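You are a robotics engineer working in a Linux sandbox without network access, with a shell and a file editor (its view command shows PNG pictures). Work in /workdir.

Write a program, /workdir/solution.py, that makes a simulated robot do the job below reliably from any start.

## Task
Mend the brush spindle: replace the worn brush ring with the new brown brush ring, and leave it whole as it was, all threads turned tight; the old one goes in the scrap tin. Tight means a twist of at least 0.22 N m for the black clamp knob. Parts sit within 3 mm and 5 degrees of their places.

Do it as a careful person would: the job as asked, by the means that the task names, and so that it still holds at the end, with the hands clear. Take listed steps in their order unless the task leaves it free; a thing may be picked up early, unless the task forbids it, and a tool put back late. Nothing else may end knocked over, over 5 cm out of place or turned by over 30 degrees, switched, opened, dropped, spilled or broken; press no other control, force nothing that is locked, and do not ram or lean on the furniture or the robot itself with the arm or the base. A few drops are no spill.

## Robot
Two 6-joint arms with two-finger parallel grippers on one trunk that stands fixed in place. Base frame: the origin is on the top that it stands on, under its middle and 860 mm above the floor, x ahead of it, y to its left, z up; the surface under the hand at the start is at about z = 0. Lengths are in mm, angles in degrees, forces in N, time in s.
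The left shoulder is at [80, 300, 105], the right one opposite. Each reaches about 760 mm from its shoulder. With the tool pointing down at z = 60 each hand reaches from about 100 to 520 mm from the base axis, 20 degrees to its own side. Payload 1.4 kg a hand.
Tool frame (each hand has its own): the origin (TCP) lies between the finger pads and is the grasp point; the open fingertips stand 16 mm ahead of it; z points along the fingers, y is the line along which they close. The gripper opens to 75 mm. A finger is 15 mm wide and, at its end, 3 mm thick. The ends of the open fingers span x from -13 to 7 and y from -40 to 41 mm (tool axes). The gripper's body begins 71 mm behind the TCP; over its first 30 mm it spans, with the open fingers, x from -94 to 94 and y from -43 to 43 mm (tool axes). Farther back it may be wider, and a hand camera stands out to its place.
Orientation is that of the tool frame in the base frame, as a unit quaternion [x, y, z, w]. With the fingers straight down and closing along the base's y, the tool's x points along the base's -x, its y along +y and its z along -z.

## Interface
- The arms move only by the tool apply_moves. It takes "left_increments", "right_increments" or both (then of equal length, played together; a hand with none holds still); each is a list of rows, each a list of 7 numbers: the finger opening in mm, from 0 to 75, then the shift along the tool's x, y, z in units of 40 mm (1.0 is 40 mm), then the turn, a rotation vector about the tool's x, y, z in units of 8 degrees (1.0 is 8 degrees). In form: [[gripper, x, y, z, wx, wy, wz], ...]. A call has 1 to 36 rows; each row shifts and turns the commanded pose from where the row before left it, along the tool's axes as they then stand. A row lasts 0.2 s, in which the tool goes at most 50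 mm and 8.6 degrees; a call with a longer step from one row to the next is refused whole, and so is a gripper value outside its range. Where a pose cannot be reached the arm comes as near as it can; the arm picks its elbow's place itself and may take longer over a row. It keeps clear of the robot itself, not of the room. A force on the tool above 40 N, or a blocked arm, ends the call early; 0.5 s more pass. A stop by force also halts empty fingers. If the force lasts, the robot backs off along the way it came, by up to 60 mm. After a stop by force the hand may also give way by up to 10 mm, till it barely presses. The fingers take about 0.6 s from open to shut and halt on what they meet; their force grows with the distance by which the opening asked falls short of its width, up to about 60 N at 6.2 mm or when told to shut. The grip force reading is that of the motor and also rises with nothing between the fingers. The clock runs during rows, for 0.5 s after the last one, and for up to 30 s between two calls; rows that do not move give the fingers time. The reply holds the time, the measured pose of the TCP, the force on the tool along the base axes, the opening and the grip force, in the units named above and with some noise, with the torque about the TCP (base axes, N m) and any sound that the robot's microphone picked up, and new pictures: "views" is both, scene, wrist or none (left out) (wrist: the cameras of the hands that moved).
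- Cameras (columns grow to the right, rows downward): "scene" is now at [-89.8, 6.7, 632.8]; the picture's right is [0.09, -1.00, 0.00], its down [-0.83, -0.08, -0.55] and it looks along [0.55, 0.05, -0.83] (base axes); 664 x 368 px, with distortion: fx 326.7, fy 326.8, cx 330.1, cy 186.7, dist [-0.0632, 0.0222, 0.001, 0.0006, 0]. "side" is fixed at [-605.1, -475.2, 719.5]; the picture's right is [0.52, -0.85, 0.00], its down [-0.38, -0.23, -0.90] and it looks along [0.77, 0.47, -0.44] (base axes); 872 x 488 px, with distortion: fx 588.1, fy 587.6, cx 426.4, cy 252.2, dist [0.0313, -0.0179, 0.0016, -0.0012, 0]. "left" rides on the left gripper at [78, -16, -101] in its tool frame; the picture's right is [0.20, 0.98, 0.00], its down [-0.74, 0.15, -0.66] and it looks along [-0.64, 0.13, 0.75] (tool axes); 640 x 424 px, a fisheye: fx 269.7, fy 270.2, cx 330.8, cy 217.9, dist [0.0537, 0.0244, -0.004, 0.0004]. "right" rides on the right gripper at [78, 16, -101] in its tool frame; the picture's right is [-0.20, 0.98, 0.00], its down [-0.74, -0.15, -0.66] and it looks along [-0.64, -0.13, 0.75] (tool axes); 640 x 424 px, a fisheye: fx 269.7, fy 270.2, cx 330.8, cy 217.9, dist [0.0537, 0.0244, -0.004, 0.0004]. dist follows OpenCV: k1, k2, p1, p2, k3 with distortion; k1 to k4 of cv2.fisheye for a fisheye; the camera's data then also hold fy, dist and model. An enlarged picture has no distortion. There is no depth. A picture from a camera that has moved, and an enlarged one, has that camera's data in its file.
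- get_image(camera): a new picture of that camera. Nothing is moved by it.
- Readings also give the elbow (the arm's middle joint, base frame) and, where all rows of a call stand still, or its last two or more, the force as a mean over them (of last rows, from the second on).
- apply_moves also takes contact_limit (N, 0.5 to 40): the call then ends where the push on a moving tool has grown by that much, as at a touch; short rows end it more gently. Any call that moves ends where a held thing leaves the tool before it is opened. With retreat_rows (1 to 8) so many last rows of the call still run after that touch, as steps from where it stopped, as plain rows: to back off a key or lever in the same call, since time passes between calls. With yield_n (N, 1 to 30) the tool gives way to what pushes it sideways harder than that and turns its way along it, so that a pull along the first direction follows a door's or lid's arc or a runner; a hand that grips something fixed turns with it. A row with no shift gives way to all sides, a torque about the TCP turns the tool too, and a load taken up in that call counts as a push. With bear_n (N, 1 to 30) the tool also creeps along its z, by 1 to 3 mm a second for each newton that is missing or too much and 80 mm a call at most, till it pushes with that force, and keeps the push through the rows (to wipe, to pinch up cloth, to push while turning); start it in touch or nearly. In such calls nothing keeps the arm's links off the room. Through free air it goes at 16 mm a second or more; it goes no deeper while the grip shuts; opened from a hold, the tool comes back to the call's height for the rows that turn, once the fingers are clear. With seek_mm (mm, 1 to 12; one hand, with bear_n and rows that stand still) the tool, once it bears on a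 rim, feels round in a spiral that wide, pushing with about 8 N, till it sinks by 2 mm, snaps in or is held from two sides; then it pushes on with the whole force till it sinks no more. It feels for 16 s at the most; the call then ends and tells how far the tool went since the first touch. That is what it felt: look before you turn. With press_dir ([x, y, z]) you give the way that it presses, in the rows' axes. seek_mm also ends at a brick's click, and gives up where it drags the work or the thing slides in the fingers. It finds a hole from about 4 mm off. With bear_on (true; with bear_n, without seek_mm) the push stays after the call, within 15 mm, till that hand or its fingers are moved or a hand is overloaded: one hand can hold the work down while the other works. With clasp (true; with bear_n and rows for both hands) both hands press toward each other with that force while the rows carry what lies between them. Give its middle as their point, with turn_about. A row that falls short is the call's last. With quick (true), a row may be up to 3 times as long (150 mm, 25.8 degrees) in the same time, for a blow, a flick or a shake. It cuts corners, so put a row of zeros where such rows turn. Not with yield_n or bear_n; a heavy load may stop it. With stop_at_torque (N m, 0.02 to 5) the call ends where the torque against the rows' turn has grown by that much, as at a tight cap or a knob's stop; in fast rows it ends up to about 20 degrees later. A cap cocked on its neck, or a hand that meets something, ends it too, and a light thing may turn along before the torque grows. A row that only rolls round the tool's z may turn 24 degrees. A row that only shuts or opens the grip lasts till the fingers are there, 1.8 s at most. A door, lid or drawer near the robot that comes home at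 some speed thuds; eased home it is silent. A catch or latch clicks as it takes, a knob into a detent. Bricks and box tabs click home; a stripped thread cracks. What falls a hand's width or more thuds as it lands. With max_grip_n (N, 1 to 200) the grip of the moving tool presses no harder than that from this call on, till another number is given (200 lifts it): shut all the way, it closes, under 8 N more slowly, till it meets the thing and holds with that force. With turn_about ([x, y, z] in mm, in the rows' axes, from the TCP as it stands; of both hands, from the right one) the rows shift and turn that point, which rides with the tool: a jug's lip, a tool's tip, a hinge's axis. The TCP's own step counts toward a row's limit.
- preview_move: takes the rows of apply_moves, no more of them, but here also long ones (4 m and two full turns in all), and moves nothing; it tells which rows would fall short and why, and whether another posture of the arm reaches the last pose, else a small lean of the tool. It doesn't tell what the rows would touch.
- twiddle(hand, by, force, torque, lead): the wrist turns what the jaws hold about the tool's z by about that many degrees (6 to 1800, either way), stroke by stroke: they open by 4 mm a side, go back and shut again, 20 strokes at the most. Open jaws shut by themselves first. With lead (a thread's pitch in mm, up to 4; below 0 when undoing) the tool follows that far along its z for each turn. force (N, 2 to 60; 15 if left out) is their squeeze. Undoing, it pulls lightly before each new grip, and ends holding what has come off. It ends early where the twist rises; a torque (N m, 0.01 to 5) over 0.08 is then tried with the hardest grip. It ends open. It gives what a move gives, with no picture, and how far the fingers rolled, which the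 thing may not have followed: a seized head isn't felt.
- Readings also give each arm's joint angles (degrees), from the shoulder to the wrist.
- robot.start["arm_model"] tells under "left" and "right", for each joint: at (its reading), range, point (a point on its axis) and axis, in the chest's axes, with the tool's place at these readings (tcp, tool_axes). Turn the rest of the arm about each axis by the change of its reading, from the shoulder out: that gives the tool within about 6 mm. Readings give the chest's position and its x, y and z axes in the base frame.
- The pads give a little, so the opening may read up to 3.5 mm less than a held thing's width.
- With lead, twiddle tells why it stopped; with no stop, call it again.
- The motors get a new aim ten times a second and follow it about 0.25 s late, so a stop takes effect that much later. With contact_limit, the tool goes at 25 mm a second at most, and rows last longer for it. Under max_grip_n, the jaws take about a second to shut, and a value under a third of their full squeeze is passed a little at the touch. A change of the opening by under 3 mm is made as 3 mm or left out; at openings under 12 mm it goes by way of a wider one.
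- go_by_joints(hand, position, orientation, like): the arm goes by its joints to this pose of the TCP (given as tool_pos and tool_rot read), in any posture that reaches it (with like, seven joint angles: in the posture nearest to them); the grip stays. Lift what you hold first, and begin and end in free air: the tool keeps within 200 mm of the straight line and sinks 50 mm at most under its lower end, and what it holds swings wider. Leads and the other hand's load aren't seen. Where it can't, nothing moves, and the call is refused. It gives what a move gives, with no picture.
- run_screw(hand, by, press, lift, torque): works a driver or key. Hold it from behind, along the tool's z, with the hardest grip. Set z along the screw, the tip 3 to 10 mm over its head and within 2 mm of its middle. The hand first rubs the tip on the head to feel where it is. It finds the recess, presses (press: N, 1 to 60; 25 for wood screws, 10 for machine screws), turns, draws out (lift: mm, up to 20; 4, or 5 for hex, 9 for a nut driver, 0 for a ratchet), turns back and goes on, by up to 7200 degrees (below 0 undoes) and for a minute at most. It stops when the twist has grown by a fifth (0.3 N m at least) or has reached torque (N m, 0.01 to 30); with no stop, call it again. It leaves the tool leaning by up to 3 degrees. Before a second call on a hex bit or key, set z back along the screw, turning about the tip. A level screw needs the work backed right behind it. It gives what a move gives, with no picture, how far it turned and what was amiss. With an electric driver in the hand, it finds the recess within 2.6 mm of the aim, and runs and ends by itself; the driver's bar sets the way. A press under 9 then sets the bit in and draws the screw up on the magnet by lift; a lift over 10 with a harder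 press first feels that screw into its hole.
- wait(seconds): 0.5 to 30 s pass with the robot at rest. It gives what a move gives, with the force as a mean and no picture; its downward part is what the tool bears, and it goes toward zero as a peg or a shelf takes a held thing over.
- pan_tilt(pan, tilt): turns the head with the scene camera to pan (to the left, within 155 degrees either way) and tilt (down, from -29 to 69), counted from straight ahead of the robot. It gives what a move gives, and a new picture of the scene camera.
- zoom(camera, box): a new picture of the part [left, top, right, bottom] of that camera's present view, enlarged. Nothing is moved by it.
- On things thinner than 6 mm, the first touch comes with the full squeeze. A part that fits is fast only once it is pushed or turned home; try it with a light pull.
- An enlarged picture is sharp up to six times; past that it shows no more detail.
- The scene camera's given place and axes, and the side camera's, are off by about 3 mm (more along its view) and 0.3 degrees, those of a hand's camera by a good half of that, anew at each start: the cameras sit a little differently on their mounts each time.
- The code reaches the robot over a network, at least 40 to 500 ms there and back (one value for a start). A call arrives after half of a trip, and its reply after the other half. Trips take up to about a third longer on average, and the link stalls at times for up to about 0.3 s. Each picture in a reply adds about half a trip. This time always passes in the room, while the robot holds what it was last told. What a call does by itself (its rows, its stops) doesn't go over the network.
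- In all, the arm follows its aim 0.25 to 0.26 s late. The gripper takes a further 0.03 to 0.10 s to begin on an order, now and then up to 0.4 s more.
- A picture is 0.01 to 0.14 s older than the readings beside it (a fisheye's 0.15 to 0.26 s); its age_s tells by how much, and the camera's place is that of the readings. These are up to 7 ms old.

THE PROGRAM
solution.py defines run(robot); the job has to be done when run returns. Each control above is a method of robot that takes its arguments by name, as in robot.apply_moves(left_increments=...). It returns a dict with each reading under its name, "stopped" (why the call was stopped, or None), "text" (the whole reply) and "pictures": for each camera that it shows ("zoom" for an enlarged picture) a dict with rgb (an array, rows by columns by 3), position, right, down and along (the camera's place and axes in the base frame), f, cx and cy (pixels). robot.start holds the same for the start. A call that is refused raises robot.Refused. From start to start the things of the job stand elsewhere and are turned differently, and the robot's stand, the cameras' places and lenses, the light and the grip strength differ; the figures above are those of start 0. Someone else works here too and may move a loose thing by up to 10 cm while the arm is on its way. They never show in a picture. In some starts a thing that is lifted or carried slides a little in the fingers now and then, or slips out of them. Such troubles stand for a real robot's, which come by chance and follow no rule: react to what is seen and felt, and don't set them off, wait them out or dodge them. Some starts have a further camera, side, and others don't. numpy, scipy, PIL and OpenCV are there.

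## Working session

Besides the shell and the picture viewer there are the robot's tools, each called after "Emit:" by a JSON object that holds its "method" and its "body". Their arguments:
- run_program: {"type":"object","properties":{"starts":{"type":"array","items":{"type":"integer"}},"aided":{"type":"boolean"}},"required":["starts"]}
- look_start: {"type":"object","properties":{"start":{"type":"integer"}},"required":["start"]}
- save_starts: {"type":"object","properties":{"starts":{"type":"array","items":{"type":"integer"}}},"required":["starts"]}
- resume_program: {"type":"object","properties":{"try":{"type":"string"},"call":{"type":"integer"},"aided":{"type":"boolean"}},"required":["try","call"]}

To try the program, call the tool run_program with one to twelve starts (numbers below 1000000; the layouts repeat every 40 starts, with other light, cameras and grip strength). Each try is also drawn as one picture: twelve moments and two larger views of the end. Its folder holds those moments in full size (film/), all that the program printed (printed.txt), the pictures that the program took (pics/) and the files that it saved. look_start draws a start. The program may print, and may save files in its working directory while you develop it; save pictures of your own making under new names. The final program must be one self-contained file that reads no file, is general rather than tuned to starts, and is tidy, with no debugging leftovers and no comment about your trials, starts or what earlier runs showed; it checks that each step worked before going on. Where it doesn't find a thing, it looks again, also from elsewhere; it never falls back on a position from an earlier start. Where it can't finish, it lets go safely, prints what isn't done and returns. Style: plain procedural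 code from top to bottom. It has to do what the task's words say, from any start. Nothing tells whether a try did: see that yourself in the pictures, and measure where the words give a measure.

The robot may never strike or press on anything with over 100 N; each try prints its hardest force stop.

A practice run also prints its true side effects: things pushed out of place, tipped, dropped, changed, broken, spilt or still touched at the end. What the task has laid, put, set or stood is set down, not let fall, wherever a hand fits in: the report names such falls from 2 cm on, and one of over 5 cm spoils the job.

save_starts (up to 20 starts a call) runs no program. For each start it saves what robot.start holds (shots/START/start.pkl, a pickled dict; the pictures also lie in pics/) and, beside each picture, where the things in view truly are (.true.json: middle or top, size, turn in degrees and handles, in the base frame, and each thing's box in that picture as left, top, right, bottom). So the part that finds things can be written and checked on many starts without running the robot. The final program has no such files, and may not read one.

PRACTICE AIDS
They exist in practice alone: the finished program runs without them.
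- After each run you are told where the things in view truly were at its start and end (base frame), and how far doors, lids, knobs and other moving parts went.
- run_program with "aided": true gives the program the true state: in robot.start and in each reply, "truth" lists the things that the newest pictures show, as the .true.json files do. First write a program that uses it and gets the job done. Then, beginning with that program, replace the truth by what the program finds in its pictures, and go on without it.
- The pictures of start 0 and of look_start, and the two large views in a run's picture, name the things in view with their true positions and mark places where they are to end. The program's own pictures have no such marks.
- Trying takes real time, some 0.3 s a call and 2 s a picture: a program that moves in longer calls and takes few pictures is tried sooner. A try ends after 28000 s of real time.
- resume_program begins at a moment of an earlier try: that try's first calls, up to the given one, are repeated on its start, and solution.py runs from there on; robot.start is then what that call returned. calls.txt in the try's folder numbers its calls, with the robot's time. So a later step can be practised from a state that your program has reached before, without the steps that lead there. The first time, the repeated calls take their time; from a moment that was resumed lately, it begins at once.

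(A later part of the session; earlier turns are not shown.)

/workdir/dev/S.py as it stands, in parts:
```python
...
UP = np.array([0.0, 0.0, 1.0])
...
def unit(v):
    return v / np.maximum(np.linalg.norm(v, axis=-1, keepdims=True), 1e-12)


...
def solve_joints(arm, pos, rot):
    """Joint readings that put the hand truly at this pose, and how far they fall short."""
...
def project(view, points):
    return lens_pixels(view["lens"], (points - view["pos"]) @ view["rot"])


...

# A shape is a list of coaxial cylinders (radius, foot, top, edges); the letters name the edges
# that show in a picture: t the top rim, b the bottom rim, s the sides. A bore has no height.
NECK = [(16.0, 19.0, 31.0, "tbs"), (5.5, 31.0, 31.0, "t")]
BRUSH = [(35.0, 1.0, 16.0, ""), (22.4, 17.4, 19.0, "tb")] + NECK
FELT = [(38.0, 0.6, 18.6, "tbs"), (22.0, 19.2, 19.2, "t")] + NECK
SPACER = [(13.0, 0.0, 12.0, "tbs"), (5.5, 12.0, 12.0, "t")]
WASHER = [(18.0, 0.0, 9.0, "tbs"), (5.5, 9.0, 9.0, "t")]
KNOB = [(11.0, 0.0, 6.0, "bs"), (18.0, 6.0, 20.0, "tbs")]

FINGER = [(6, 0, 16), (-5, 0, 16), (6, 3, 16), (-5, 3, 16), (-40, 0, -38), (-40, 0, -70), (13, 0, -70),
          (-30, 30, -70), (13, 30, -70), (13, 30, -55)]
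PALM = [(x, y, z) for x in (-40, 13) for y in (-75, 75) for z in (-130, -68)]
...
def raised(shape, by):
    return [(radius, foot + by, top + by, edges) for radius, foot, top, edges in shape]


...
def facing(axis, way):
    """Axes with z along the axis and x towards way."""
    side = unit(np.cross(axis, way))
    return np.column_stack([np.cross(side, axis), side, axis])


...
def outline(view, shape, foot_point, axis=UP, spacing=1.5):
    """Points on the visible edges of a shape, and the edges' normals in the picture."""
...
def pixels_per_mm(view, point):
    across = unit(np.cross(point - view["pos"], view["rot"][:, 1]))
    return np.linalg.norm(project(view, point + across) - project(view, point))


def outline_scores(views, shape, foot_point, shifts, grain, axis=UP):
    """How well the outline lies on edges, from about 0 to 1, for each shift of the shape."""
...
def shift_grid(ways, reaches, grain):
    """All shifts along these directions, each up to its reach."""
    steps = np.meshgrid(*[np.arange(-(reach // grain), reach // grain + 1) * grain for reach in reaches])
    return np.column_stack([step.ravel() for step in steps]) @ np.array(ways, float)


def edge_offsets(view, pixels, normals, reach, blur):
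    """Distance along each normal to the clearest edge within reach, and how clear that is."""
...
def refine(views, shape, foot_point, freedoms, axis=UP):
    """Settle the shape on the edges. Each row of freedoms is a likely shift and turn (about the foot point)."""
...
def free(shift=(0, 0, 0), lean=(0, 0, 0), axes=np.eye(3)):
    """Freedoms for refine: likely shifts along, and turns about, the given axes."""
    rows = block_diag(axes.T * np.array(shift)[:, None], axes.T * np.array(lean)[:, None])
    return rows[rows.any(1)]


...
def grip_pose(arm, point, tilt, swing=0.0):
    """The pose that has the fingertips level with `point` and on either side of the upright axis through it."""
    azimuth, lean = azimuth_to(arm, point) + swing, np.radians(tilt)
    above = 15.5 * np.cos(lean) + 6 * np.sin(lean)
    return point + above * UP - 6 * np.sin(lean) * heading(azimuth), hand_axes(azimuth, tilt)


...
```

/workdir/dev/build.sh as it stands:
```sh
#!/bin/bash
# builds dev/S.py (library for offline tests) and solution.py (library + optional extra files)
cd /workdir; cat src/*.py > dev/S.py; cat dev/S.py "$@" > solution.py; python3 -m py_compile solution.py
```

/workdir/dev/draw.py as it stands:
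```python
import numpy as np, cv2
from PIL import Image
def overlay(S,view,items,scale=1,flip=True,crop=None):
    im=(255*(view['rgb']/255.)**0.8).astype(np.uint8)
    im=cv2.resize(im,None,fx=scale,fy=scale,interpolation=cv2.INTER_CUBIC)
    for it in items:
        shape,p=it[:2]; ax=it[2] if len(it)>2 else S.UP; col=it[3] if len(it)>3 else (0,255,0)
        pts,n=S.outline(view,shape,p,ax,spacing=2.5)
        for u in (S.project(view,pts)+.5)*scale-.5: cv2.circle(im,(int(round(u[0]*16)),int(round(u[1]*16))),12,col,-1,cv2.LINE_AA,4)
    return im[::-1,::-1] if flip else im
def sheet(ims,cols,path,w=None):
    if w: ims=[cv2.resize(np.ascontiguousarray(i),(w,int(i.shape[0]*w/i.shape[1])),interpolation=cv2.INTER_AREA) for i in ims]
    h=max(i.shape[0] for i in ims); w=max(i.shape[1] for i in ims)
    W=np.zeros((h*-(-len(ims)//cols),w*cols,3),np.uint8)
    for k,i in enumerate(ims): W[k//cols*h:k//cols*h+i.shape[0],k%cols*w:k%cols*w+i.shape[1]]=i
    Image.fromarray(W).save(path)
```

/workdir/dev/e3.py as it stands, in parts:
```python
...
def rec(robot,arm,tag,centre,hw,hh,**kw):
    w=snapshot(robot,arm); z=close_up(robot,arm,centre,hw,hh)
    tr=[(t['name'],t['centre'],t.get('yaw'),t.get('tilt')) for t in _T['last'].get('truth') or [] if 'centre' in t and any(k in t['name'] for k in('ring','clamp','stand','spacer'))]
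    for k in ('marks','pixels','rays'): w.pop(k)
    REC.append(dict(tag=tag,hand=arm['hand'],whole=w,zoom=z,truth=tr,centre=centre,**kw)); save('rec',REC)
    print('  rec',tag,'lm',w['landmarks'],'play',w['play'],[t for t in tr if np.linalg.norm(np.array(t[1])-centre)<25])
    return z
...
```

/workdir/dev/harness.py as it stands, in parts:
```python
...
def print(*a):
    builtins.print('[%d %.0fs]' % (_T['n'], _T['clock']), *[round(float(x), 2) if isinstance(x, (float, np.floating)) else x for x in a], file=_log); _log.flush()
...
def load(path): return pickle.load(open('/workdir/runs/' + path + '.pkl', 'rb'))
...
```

View /workdir/view/a.png

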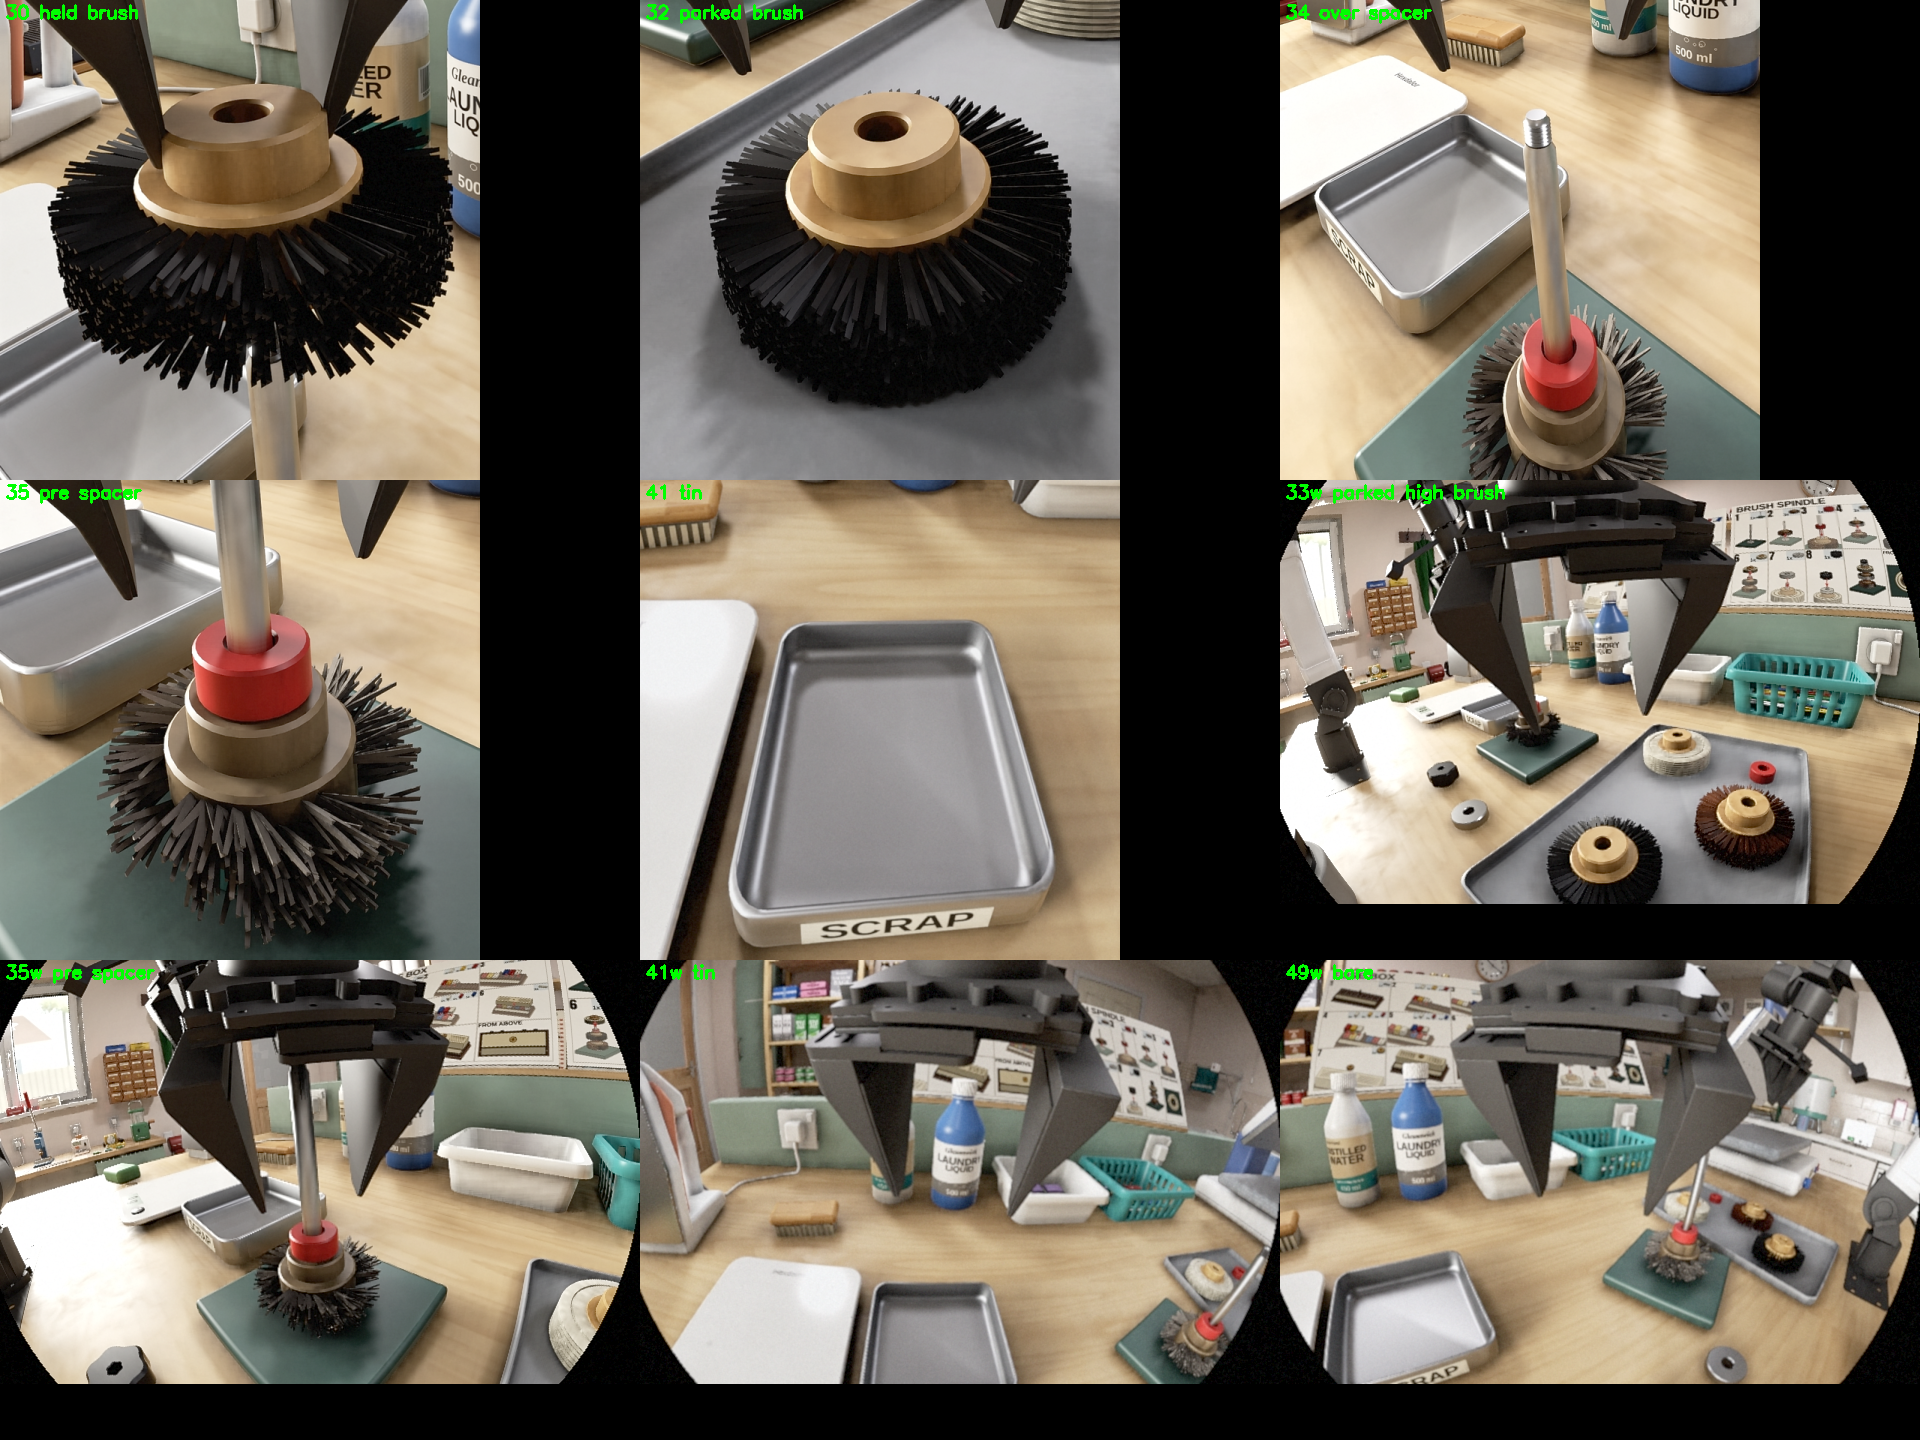

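```bash
cd /workdir && cat > dev/t_reach.py <<'E'
import sys,pickle,glob,json; sys.path[:0]=['dev']
from S import *
np.set_printoptions(precision=1,suppress=True,linewidth=200)
arms=pickle.load(open('runs/009_start11/arms.pkl','rb'))
L,R=arms['left'],arms['right']
print(L['limits'],L['offset'],R['offset']); print(L['points']+L['chest'],L['tcp']+L['chest'],L['zero'],L['axes'])
br=[]
for s in range(40):
    seen={}
    for f in glob.glob(f'shots/{s}/pics/*.true.json'):
        t=json.load(open(f))
        for x in (t if isinstance(t,list) else t['things']):
            if 'centre' in x: seen[x['name']]=x
    br.append([seen.get(k,{'centre':[np.nan]*3})['centre'][:2] for k in('brown brush ring','brush tray','polisher spindle stand','scrap tin')])
br=np.array(br); d=np.linalg.norm(br[:,0]-[60,-300],axis=1); print(np.sort(d)); print(np.nanmin(br,0),np.nanmax(br,0))
def test(arm,P,t):
    out=[]
    for sw in (-45,-30,-15,0,15,30,45):
        e=[solve_joints(arm,*grip_pose(arm,np.array([*P[:2],z]),t,sw)) for z in (P[2],200)]
        out.append('%d:%s'%(sw,'ok' if max(x[1] for x in e)<1 else '%.0f/%.0f'%(e[0][1],e[1][1])))
    print(arm['hand'],P,t,' '.join(out),solve_joints(arm,*grip_pose(arm,np.array(P,float),t,0))[0])
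for P in ((295,75,45),(245,125,45),(340,225,25),(290,275,25),(210,275,25)): test(L,P,50)
for P in ((295,75,45),(295,125,45),(265,-214,25),(190,-214,25),(360,-150,25),(450,-100,25)): test(R,P,50)
E
python3 dev/t_reach.py
```

```text
[[-148.  -88.    2.  -88.    2. -118.]
 [ 173.  118.  175.   88.  178.  118.]] [-0.  -0.3 -0.2  6.5  1.1  0.2] [-0.   0.2  0.1 -3.8 -0.9  0.5]
[[ 59.9 300.1  64.3]
 [ 79.9 299.9 105.2]
 [194.2 299.2 343.2]
 [446.4 297.6 341.1]
 [484.5 297.4 266.3]
 [444.3 297.5 231.8]] [397.8 297.1 101.7] [ 0.4 25.7 78.6 76.9 89.8  0.4] [[ 0.  0. -1.]
 [ 0.  1.  0.]
 [ 0.  1.  0.]
 [ 0.  1.  0.]
 [ 1. -0. -0.]
 [ 0.  0.  1.]]
[238.1 241.3 241.8 243.8 244.  245.8 247.6 252.5 253.7 254.1 255.9 258.8 259.5 260.5 267.9 268.9 269.5 272.7 278.9 279.1 285.9 286.8 292.7 293.8 294.2 295.7 295.7 296.7 298.3 300.9 305.2 305.2 305.5
 306.4 309.9 316.6 317.9 320.7 324.6 326.8]
[[ 253. -213.]
 [ 271. -167.]
 [ 245.   75.]
 [ 290.  225.]] [[ 364. -146.]
 [ 359. -106.]
 [ 295.  125.]
 [ 340.  275.]]
left (295, 75, 45) 50 -45:ok -30:ok -15:ok 0:ok 15:ok 30:ok 45:ok [ 46.3 -23.9 149.   -1.6  88.9  -0.2]
left (245, 125, 45) 50 -45:ok -30:ok -15:ok 0:ok 15:ok 30:ok 45:ok [ 46.7 -46.9 157.7  12.9  88.9  -0.2]
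left (340, 225, 25) 50 -45:ok -30:ok -15:ok 0:ok 15:ok 30:ok 45:ok [ 15.8 -34.2 158.6  -0.8  88.9  -0.2]
left (290, 275, 25) 50 -45:ok -30:ok -15:ok 0:ok 15:ok 30:ok 45:ok [  6.3 -57.6 164.   17.2  88.9  -0.2]
left (210, 275, 25) 50 -45:0/88 -30:0/27 -15:ok 0:10/0 15:ok 30:0/27 45:0/88 [ 10.1 -88.  162.5  52.   89.   -0.2]
right (295, 75, 45) 50 -45:ok -30:ok -15:ok 0:ok 15:ok 30:ok 45:ok [ 56.5  10.6 120.7   1.2  90.8  -0.4]
right (295, 125, 45) 50 -45:ok -30:ok -15:ok 0:ok 15:ok 30:ok 45:ok [ 59.7  18.9 109.7   3.8  90.8  -0.4]
right (265, -214, 25) 50 -45:ok -30:ok -15:ok 0:ok 15:ok 30:ok 45:ok [ 22.  -44.7 164.   13.7  90.9  -0.4]
right (190, -214, 25) 50 -45:0/26 -30:ok -15:ok 0:ok 15:ok 30:ok 45:0/26 [ 31.5 -76.  166.9  42.2  90.9  -0.4]
right (360, -150, 25) 50 -45:ok -30:ok -15:ok 0:ok 15:ok 30:ok 45:ok [ 25.9  -8.7 146.1  -4.7  90.8  -0.4]
right (450, -100, 25) 50 -45:ok -30:ok -15:ok 0:ok 15:ok 30:ok 45:ok [ 26.7  13.  123.1  -3.5  90.8  -0.4]
```

```bash
cd /workdir && cat > dev/t_prof.py <<'E'
import sys,pickle; sys.path[:0]=['dev']
import S, draw
from S import *
np.set_printoptions(precision=2,suppress=True,linewidth=200)
REC=pickle.load(open('runs/010_start11/rec.pkl','rb'))
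def turned(r,a,b,c=0.8,foot=True):
    return [(r,a+c*foot,b-c,'tbs'),(r-c,b-c,b,'t')]
def bore(z): return [(6.3,z,z,'t')]
M=dict(spacer=turned(13,0,12)+bore(12), washer=turned(18,0,9)+bore(9),
  brush=[(35,1,16,'')]+turned(22.5,16.5,19,0.8,False)+turned(16,19,31,0.8,False)+bore(31),
  felt=[(37.5,0.6,18.6,'tbs'),(22,19.1,19.1,'t')]+turned(16,19,31,0.8,False)+bore(31))
ims=[]
for i,k,z in ((8,'washer',141),(11,'washer',0),(12,'washer',0),(22,'spacer',98),(25,'spacer',4),(21,'spacer',98),(29,'brush',67),(32,'brush',4),(28,'brush',67),(15,'felt',110),(18,'felt',4),(14,'felt',110)):
    r=REC[i]; v=r['zoom']; P=np.array([295,75,z],float) if z>10 else np.r_[r['place'][:2],z]
    sh=shift_grid(np.eye(3)[:2],(8,8),0.7); P=P+sh[outline_scores([v],M[k],P,sh,1.0).argmax()]
    ax=facing(UP,v['pos']-P)
    p,a,s=refine([v],M[k],P,free((2,2,2),(3,3,0),ax)); p1,_,s1=refine([v],M[k],P,free((2,2,0)))
    print(i,r['tag'],'free',p,'lean',np.degrees(np.cross(UP,a))@ax,'sup %.2f'%s,'| fixed',p1,'%.2f'%s1)
    if i in (11,25,32,18): ims.append(draw.overlay(S,v,[(M[k],p1)],1.4))
draw.sheet(ims,2,'view/a.png')
E
python3 dev/t_prof.py
```

```text
8 on washer free [295.24  75.56 140.04] lean [ 0.67 -0.06  0.  ] sup 0.70 | fixed [294.17  76.74 141.  ] 0.58
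11 parked washer free [168.91  20.83  -0.31] lean [0.51 0.31 0.  ] sup 0.80 | fixed [168.79  21.27   0.  ] 0.77
12 parked high washer free [169.44  20.81  -0.68] lean [0.51 0.38 0.  ] sup 0.75 | fixed [169.27  21.34   0.  ] 0.74
22 on spacer free [293.9   73.88  98.49] lean [-0.93 -0.4   0.  ] sup 0.66 | fixed [294.81  74.6   98.  ] 0.57
25 parked spacer free [ 363.63 -183.58    2.07] lean [-0.65 -1.3   0.  ] sup 0.82 | fixed [ 361.36 -184.35    4.  ] 0.50
21 pre spacer free [293.68  74.4   98.14] lean [-1.06 -0.55  0.  ] sup 0.65 | fixed [294.05  74.55  98.  ] 0.58
29 on brush free [295.87  76.76  66.57] lean [-0.19 -1.24  0.  ] sup 0.43 | fixed [296.04  76.96  67.  ] 0.39
32 parked brush free [ 201.51 -109.16    3.57] lean [-1.05  0.48  0.  ] sup 0.46 | fixed [ 201.16 -109.95    4.  ] 0.41
28 pre brush free [295.45  77.37  66.07] lean [-1.15  0.86  0.  ] sup 0.41 | fixed [294.64  75.97  67.  ] 0.35
15 on felt free [294.4   74.35 110.38] lean [-1.18 -0.68  0.  ] sup 0.41 | fixed [295.16  74.63 110.  ] 0.36
18 parked felt free [360.88 -88.53   2.17] lean [-0.93 -0.77  0.  ] sup 0.54 | fixed [360.25 -89.15   4.  ] 0.34
14 pre felt free [294.11  74.61 110.06] lean [-1.1  -0.43  0.  ] sup 0.53 | fixed [294.6   74.57 110.  ] 0.46
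```

View /workdir/view/a.png

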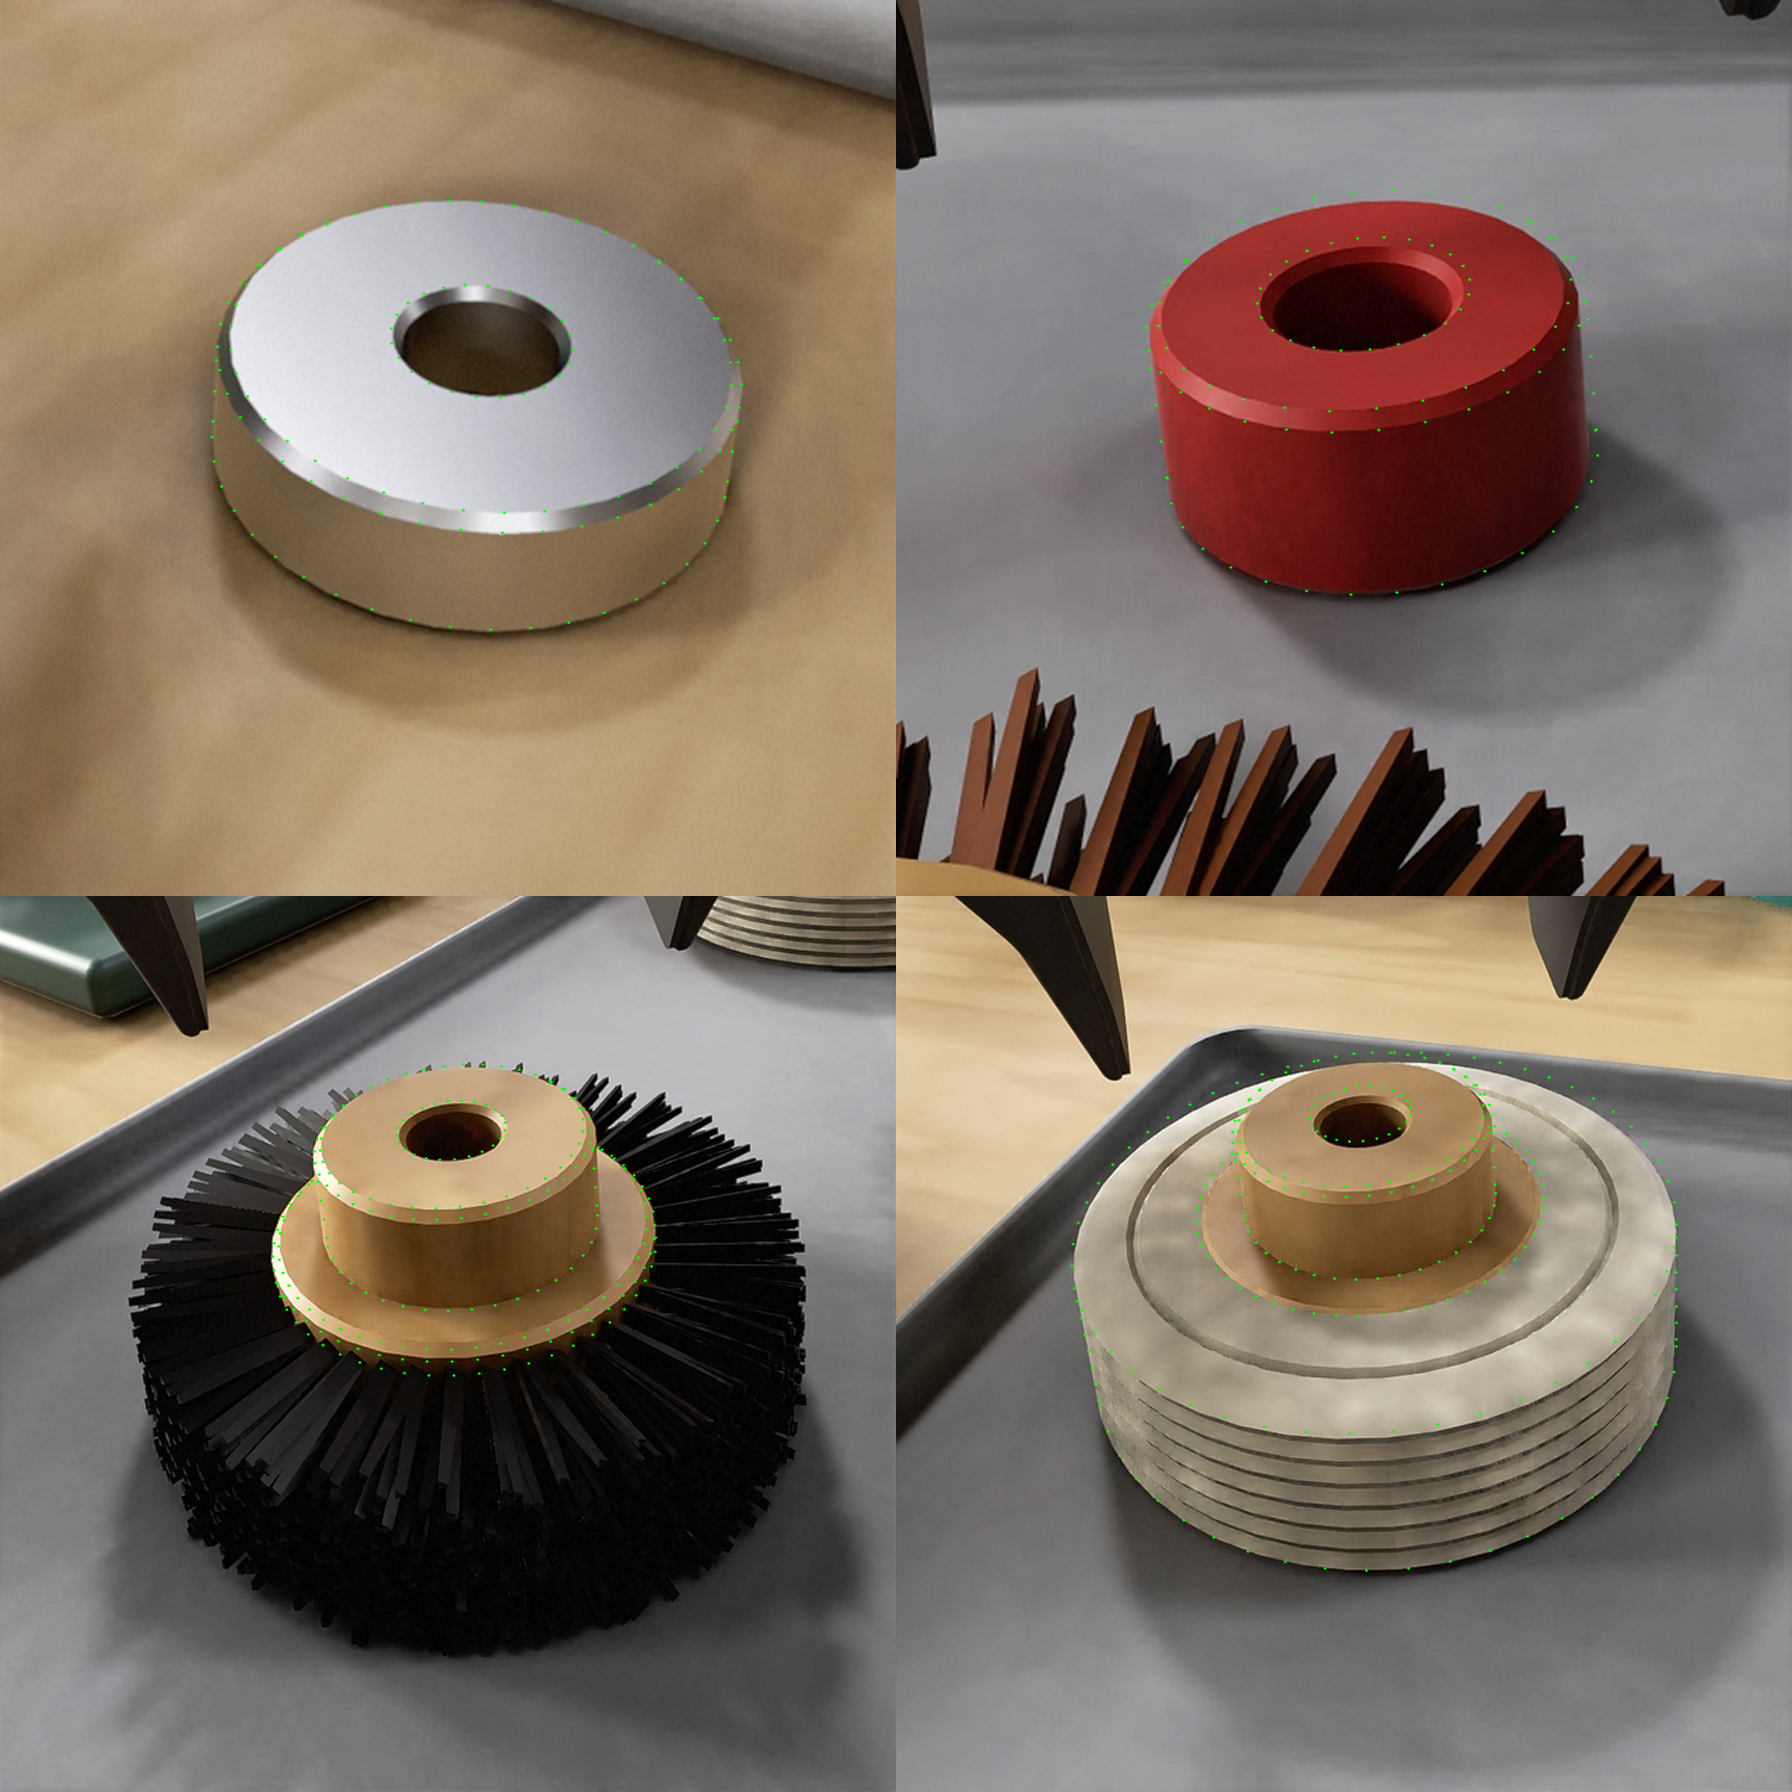

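```bash
cd /workdir && cat > dev/t_plane.py <<'E'
import sys,pickle,glob,json; sys.path[:0]=['dev']
from S import *
np.set_printoptions(precision=2,suppress=True,linewidth=200)
import matplotlib
E
sed -i '/matplotlib/d' dev/t_plane.py; cat >> dev/t_plane.py <<'E'
arms=pickle.load(open('runs/009_start11/arms.pkl','rb'))
old=pickle.load(open('dev/cal005.pkl','rb'))
ims=[]
for h,a in list(arms.items())+[(k,v[0]) for k,v in old.items()]:
    P=np.unique(a['map']['places'],axis=0); P=P[(np.abs(P[:,2])<15)&(P[:,0]<560)&(np.abs(P[:,1])<520)]
    A=np.column_stack([P[:,0]-300,P[:,1],np.ones(len(P))])
    g=shift_grid(np.eye(3),(0.025,0.025,0),0.002); best=None
    for s in g:
        r=P[:,2]-A@s; hst=np.convolve(np.histogram(r,np.arange(-12,12,0.5))[0],[1,2,1],'same')
        if best is None or hst.max()>best[0]: best=(hst.max(),s+[0,0,-11.75+0.5*hst.argmax()])
    c=best[1]
    for sc in (1,0.7,0.5,0.5):
        w=1/(1+((P[:,2]-A@c)/sc)**2); c=np.linalg.lstsq(A*w[:,None],P[:,2]*w,rcond=None)[0]
    r=P[:,2]-A@c
    print(h,len(P),'inl',(np.abs(r)<0.8).sum(),'slope deg',np.degrees(c[:2]),'z',c[2],np.histogram(r,np.arange(-3,14,1))[0], a['axes'][0]*57.3)
    im=np.zeros((500,1000,3),np.uint8)
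    for p,e in zip(P,r): cv2.circle(im,(int(500-p[1]),int(560-p[0])),3,(0,255,0) if abs(e)<.8 else (255,0,0) if e>0 else (0,100,255),-1)
    ims.append(im)
import draw; draw.sheet(ims,2,'view/a.png',600)
E
python3 dev/t_plane.py
```

```text
left 40 inl 11 slope deg [0.91 0.62] z 7.405026490525783 [1 1 6 5 2 0 5 1 2 1 2 1 1 0 0 0] [  0.    0.  -57.3]
right 52 inl 14 slope deg [-1.32  0.49] z 0.07183612326353586 [ 3  4  7 10  3  6  1  1  1  2  0  1  0  4  0  0] [ 0.   0.  57.3]
('runs/005_start0', 'left') 113 inl 23 slope deg [-1.35  1.23] z 8.804244336773714 [ 4  7 15 15  4  1  0  0  0  1  2  2  0  0  0  0] [  0.    0.  -57.3]
('runs/005_start0', 'right') 79 inl 26 slope deg [0.73 0.04] z 6.70401468125847 [ 5  4 15 11  7  5  3  1  3  2  3  0  0  0  0  0] [ 0.   0.  57.3]
('runs/005_start5', 'left') 125 inl 27 slope deg [0.21 0.56] z 7.292542213463919 [ 7  7 13 14  5 12  8  6  2  1  2  1  2  0  0  0] [  0.    0.  -57.3]
('runs/005_start5', 'right') 69 inl 22 slope deg [-1.06 -0.53] z 2.0946604708900933 [ 5  3 11 11  5  2  3  2  2  4  1  1  2  0  5  2] [ 0.   0.  57.3]
```

```bash
cd /workdir && cat > dev/t_prof2.py <<'E'
import sys,pickle; sys.path[:0]=['dev']
import S, draw
from S import *
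np.set_printoptions(precision=2,suppress=True,linewidth=200)
REC=pickle.load(open('runs/010_start11/rec.pkl','rb'))
def T(r,a,b,c,cz,e='tbs'): return [(r,a,b-cz,e),(r-c,b-cz,b,'t')]
K=dict(
 spacer=(lambda p:T(13,p[0],12,p[1],p[2])+[(p[3],12,12,'t')],[0.8,0.8,0.8,6.3],[(22,98),(25,2),(26,2),(21,98),(23,175),(35,55)]),
 washer=(lambda p:T(18,p[0],9,p[1],p[2])+[(p[3],9,9,'t')],[0.8,0.8,0.8,6.3],[(8,141),(11,0),(12,0),(7,141),(9,174)]),
 brush=(lambda p:[(35,1,15.5,'')]+T(p[0],15,p[1],p[2],p[2],'t')+T(16,p[1],31,p[3],p[3])+[(p[4],31,31,'t')],[22,19,1,1,6.2],[(29,67),(32,4),(33,4),(28,67),(30,175),(31,14)]),
 felt=(lambda p:[(p[0],p[1],p[2],'tbs'),(p[3],p[4],p[4],'t'),(p[7],p[2],p[2],'t')]+T(16,p[4],31,p[5],p[5])+[(p[6],31,31,'t')],[37.5,0.6,18.6,21.3,19,1,6.2,30.2],[(15,110),(18,2),(19,2),(14,110),(16,175),(17,14)]))
def sharp(v,shape,p,a):
    pts,n=outline(v,shape,p,a,1.0); sc=pixels_per_mm(v,p); o,c=edge_offsets(v,project(v,pts),n,max(0.5*sc,1.5),1.0)
    return (c*np.exp(-(o/(0.15*sc))**2)).mean()
ims=[]
for k,(f,p,vs) in K.items():
    p=np.array(p,float); poses=[]
    for i,z in vs:
        r=REC[i]; v=r['zoom']; P=np.r_[(r['centre'][:2] if z not in(98,141,67,110,55) else (295,75)),z]
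        sh=shift_grid(np.eye(3),(6,6,2),1.0); P=P+sh[outline_scores([v],f(p),P,sh,1.0).argmax()]
        poses.append([v,P,np.array([0.012,-0.008,1.0]) if r['hand']=='right' else np.array([0.003,0.01,1.])])
    for it in range(3):
        for q in poses: q[1],q[2],s=refine([q[0]],f(p),q[1],free((1.5,1.5,1.5),(.3,.3,0)),unit(q[2]))
        for j in range(len(p)):
            ds=np.arange(-0.8,0.81,0.1)*(1 if it==0 else .5); sc=[]
            for d in ds:
                pp=p.copy(); pp[j]+=d; sc.append(np.mean([sharp(v,f(pp),P,a) for v,P,a in poses]))
            p[j]+=ds[np.argmax(sc)]
        print(k,p,'%.2f'%max(sc))
    for (v,P,a),(i,z) in zip(poses,vs):
        P2,a2,s=refine([v],f(p),P,free((2,2,2),(3,3,0)),a); print('   ',REC[i]['tag'],P2,a2[:2]*57.3,'%.2f'%s)
    ims.append(draw.overlay(S,poses[1][0],[(f(p),*poses[1][1:])],1.4))
draw.sheet(ims[2:],2,'view/a.png')
E
python3 dev/t_prof2.py
```

```text
spacer [0.7 0.8 0.8 6.1] 0.73
spacer [0.7  0.85 0.8  6.15] 0.76
spacer [0.7  0.85 0.8  6.15] 0.76
    on spacer [293.99  74.02  98.47] [ 0.96 -0.53] 0.69
    parked spacer [ 364.16 -183.45    1.81] [ 1.04 -0.48] 0.85
    parked high spacer [ 364.19 -183.63    1.45] [ 1.25 -0.34] 0.81
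    pre spacer [293.75  74.5   98.12] [ 1.02 -0.48] 0.67
    held spacer [294.96  72.95 175.62] [ 0.95 -0.61] 0.84
    pre spacer [292.95  74.55  55.59] [ 1.08 -0.68] 0.72
washer [0.7 0.8 0.8 6.1] 0.70
washer [0.65 0.8  0.8  6.15] 0.72
washer [0.65 0.75 0.85 6.15] 0.72
    on washer [295.8   75.12 139.71] [0.41 0.56] 0.73
    parked washer [169.03  20.54  -0.52] [0.36 0.51] 0.82
    parked high washer [169.56  20.54  -1.  ] [0.28 0.69] 0.78
    pre washer [295.23  75.03 139.26] [0.33 0.14] 0.73
    held washer [293.36  72.9  173.5 ] [ 0.69 -0.22] 0.79
brush [21.9 19.4  1.   1.2  6.2] 0.29
brush [21.9  19.55  1.    1.3   6.2 ] 0.44
brush [21.9  19.6   1.    1.3   6.15] 0.51
    on brush [293.79  74.68  67.76] [ 0.74 -0.03] 0.61
    parked brush [ 198.75 -111.73    5.65] [ 1.03 -0.43] 0.64
    parked high brush [ 198.44 -111.94    5.61] [ 0.94 -0.59] 0.67
    pre brush [292.91  74.49  68.  ] [ 0.94 -0.6 ] 0.65
    held brush [293.84  72.82 175.33] [0.54 0.21] 0.64
    carried brush [ 198.71 -116.01   14.69] [-0.25 -0.25] 0.62
felt [37.6  1.1 18.5 21.1 18.3  1.   6.1 30.3] 0.53
felt [37.6   1.2  18.45 20.7  17.9   1.    6.15 30.4 ] 0.60
felt [37.65  1.3  18.45 20.3  17.85  1.    6.15 30.4 ] 0.63
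    on felt [294.34  74.26 110.32] [ 1.04 -0.32] 0.64
    parked felt [360.72 -88.61   2.28] [ 1.01 -0.49] 0.79
    parked high felt [360.63 -88.94   1.48] [ 1.12 -0.39] 0.78
    pre felt [294.    74.54 110.14] [ 1.15 -0.5 ] 0.73
    held felt [293.89  73.4  174.77] [ 0.74 -0.24] 0.67
    carried felt [356.1  -91.33  14.68] [-0.79 -0.24] 0.72
```

View /workdir/view/a.png

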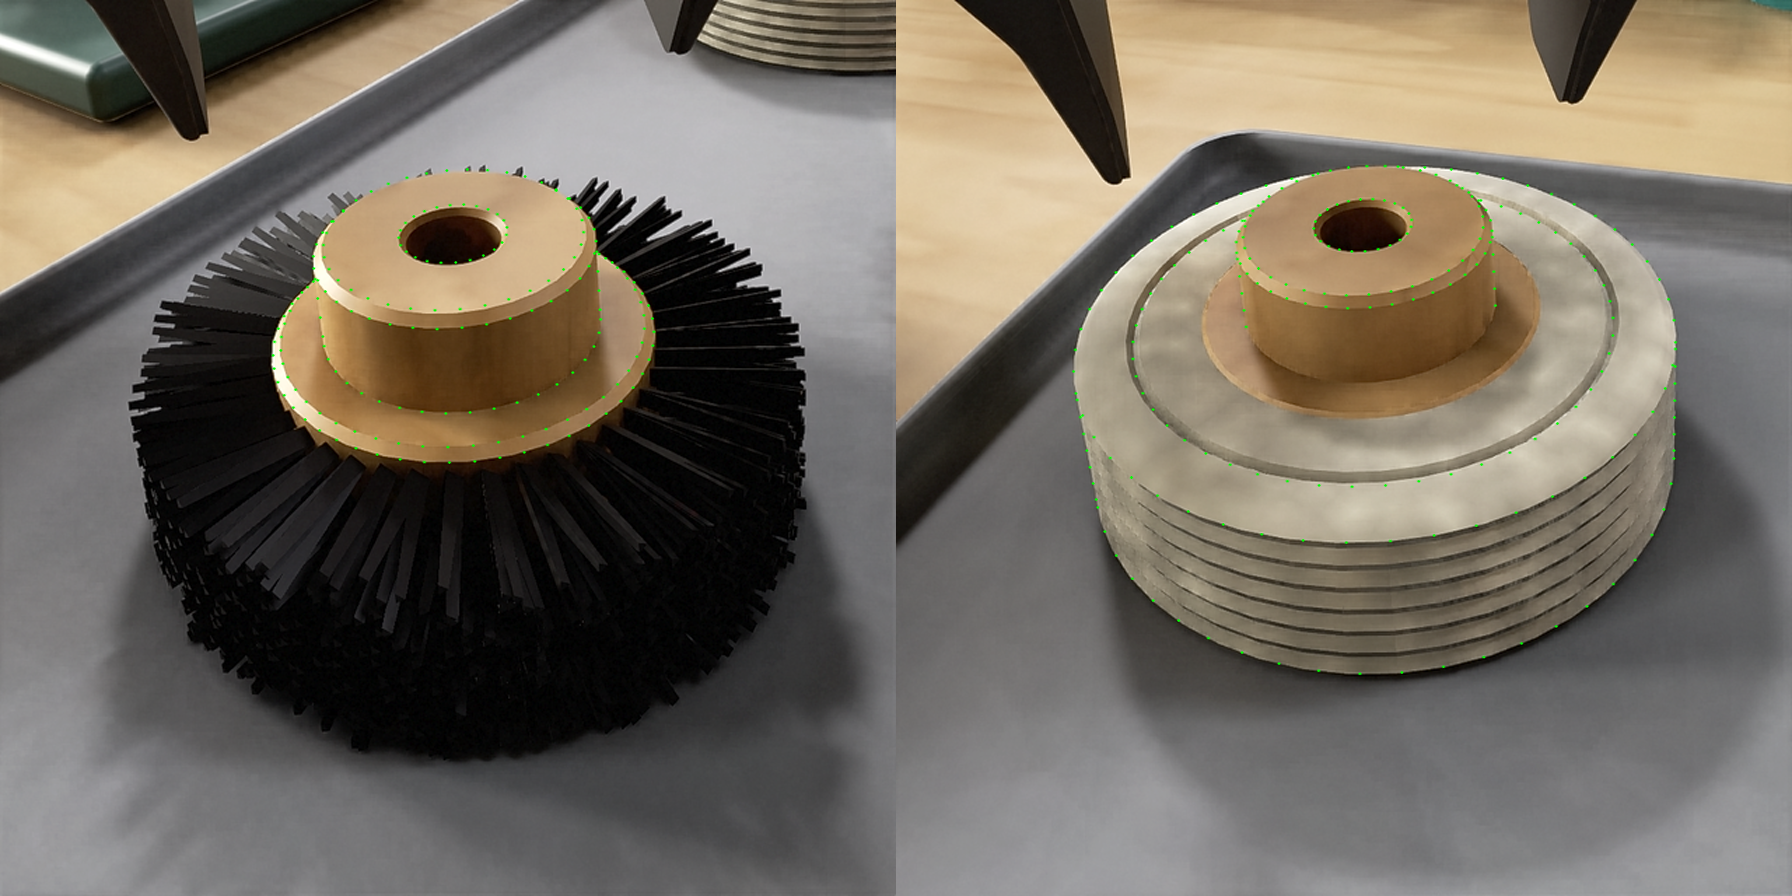

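```bash
cd /workdir
python3 - <<'E'
import re
s=open('src/b_see.py').read()
a=s.index('# A shape is a list'); b=s.index('FINGER = [')
s=s[:a]+'''# A shape is a list of coaxial cylinders (radius, foot, top, edges); the letters name the edges
# that show in a picture: t the top rim, b the bottom rim, s the sides. A bore has no height.
NECK = [(16.0, 19.0, 30.0, "tbs"), (15.0, 30.0, 31.0, "t"), (6.2, 31.0, 31.0, "t")]
BRUSH = [(35.0, 1.0, 15.5, ""), (22.0, 15.5, 18.0, "t"), (21.0, 18.0, 19.0, "t")] + NECK
FELT = [(37.6, 1.2, 18.5, "tbs"), (30.3, 18.5, 18.5, "t"), (21.3, 18.5, 18.9, "t")] + NECK
SPACER = [(13.0, 0.7, 11.2, "tbs"), (12.2, 11.2, 12.0, "t"), (6.2, 12.0, 12.0, "t")]
WASHER = [(18.0, 0.7, 8.2, "tbs"), (17.2, 8.2, 9.0, "t"), (6.2, 9.0, 9.0, "t")]
KNOB = [(11.0, 0.0, 6.0, "bs"), (17.0, 6.5, 19.3, "tbs"), (4.6, 20.0, 20.0, "t")]
SPINDLE = [(5.0, 24.0, 148.0, "s"), (4.0, 148.0, 157.8, "s"), (2.8, 157.8, 159.0, "t")]

'''+s[b:]
open('src/b_see.py','w').write(s)
E
dev/build.sh; cat > dev/t_prof3.py <<'E'
import sys,pickle; sys.path[:0]=['dev']
import S, draw
from S import *
np.set_printoptions(precision=2,suppress=True,linewidth=200)
REC=pickle.load(open('runs/010_start11/rec.pkl','rb'))
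ims=[]
def go(i,shape,P,show=0,lean=3):
    r=REC[i]; v=r['zoom']; P=np.array(P,float); a=unit(np.array([0.018,-0.009,1.0]) if r['hand']=='right' else np.array([0.005,0.01,1.]))
    sh=shift_grid(np.eye(3),(6,6,2),1.0); sc=outline_scores([v],shape,P,sh,1.0,a); P=P+sh[sc.argmax()]
    p,a,s=refine([v],shape,P,free((2,2,2),(lean,lean,0)),a); print(i,r['tag'],p,a[:2]*57.3,'%.2f score %.2f'%(s,sc.max()))
    if show: ims.append(draw.overlay(S,v,[(shape,p,a)],1.0))
for i,z in ((29,67),(28,67),(32,4),(33,4),(30,175)): go(i,BRUSH,[*( (295,75) if z>10 else REC[i]['centre'][:2]),z])
for i,z in ((15,110),(18,2),(19,2),(14,110)): go(i,FELT,[*( (295,75) if z>10 else REC[i]['centre'][:2]),z])
go(35,BRUSH,[294,75,24],1)
for i,z in ((2,179),(3,14),(4,0),(5,0)): go(i,KNOB,[*REC[i]['centre'][:2],z],i in(2,4))
go(34,SPINDLE+raised(BRUSH,24)+raised(SPACER,55),[293,75,0],1); go(1,SPINDLE+raised(FELT,110)+raised(WASHER,141),[293,75,0],1); go(9,SPINDLE+raised(FELT,110),[294,74,0],1,0.1)
draw.sheet(ims,3,'view/a.png')
E
python3 dev/t_prof3.py
```

```text
29 on brush [293.51  74.3   67.91] [ 0.17 -0.31] 0.40 score 0.64
28 pre brush [293.84  75.52  67.83] [-0.16 -1.88] 0.48 score 0.69
32 parked brush [ 200.46 -110.19    4.79] [-0.04 -1.38] 0.46 score 0.77
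33 parked high brush [ 199.71 -110.6     4.05] [ 0.29 -1.42] 0.56 score 0.77
30 held brush [294.87  74.33 174.6 ] [ 0.85 -0.45] 0.42 score 0.71
15 on felt [294.28  74.21 110.44] [ 1.11 -0.39] 0.57 score 0.67
18 parked felt [360.63 -88.66   2.39] [ 1.02 -0.49] 0.70 score 0.78
19 parked high felt [360.53 -88.99   1.66] [ 1.11 -0.39] 0.72 score 0.83
14 pre felt [293.95  74.49 110.23] [ 1.15 -0.51] 0.68 score 0.72
35 pre spacer [293.53  76.13  24.72] [-0.17 -2.08] 0.46 score 0.63
2 held knob [288.64  72.7  178.7 ] [ 2.3  -1.79] 0.28 score 0.51
3 carried knob [173.68 104.83  14.04] [-0.15  0.53] 0.26 score 0.52
4 parked knob [173.16 105.98   1.76] [2.11 2.14] 0.26 score 0.53
5 parked high knob [172.68 105.3    3.07] [-0.93  1.33] 0.25 score 0.54
34 over spacer [292.6   75.31   1.32] [ 0.47 -0.94] 0.63 score 0.77
1 spindle top [295.15  79.48  -0.7 ] [ 0.67 -0.98] 0.54 score 0.63
9 held washer [294.63  73.07  -1.9 ] [0.31 0.53] 0.65 score 0.73
```

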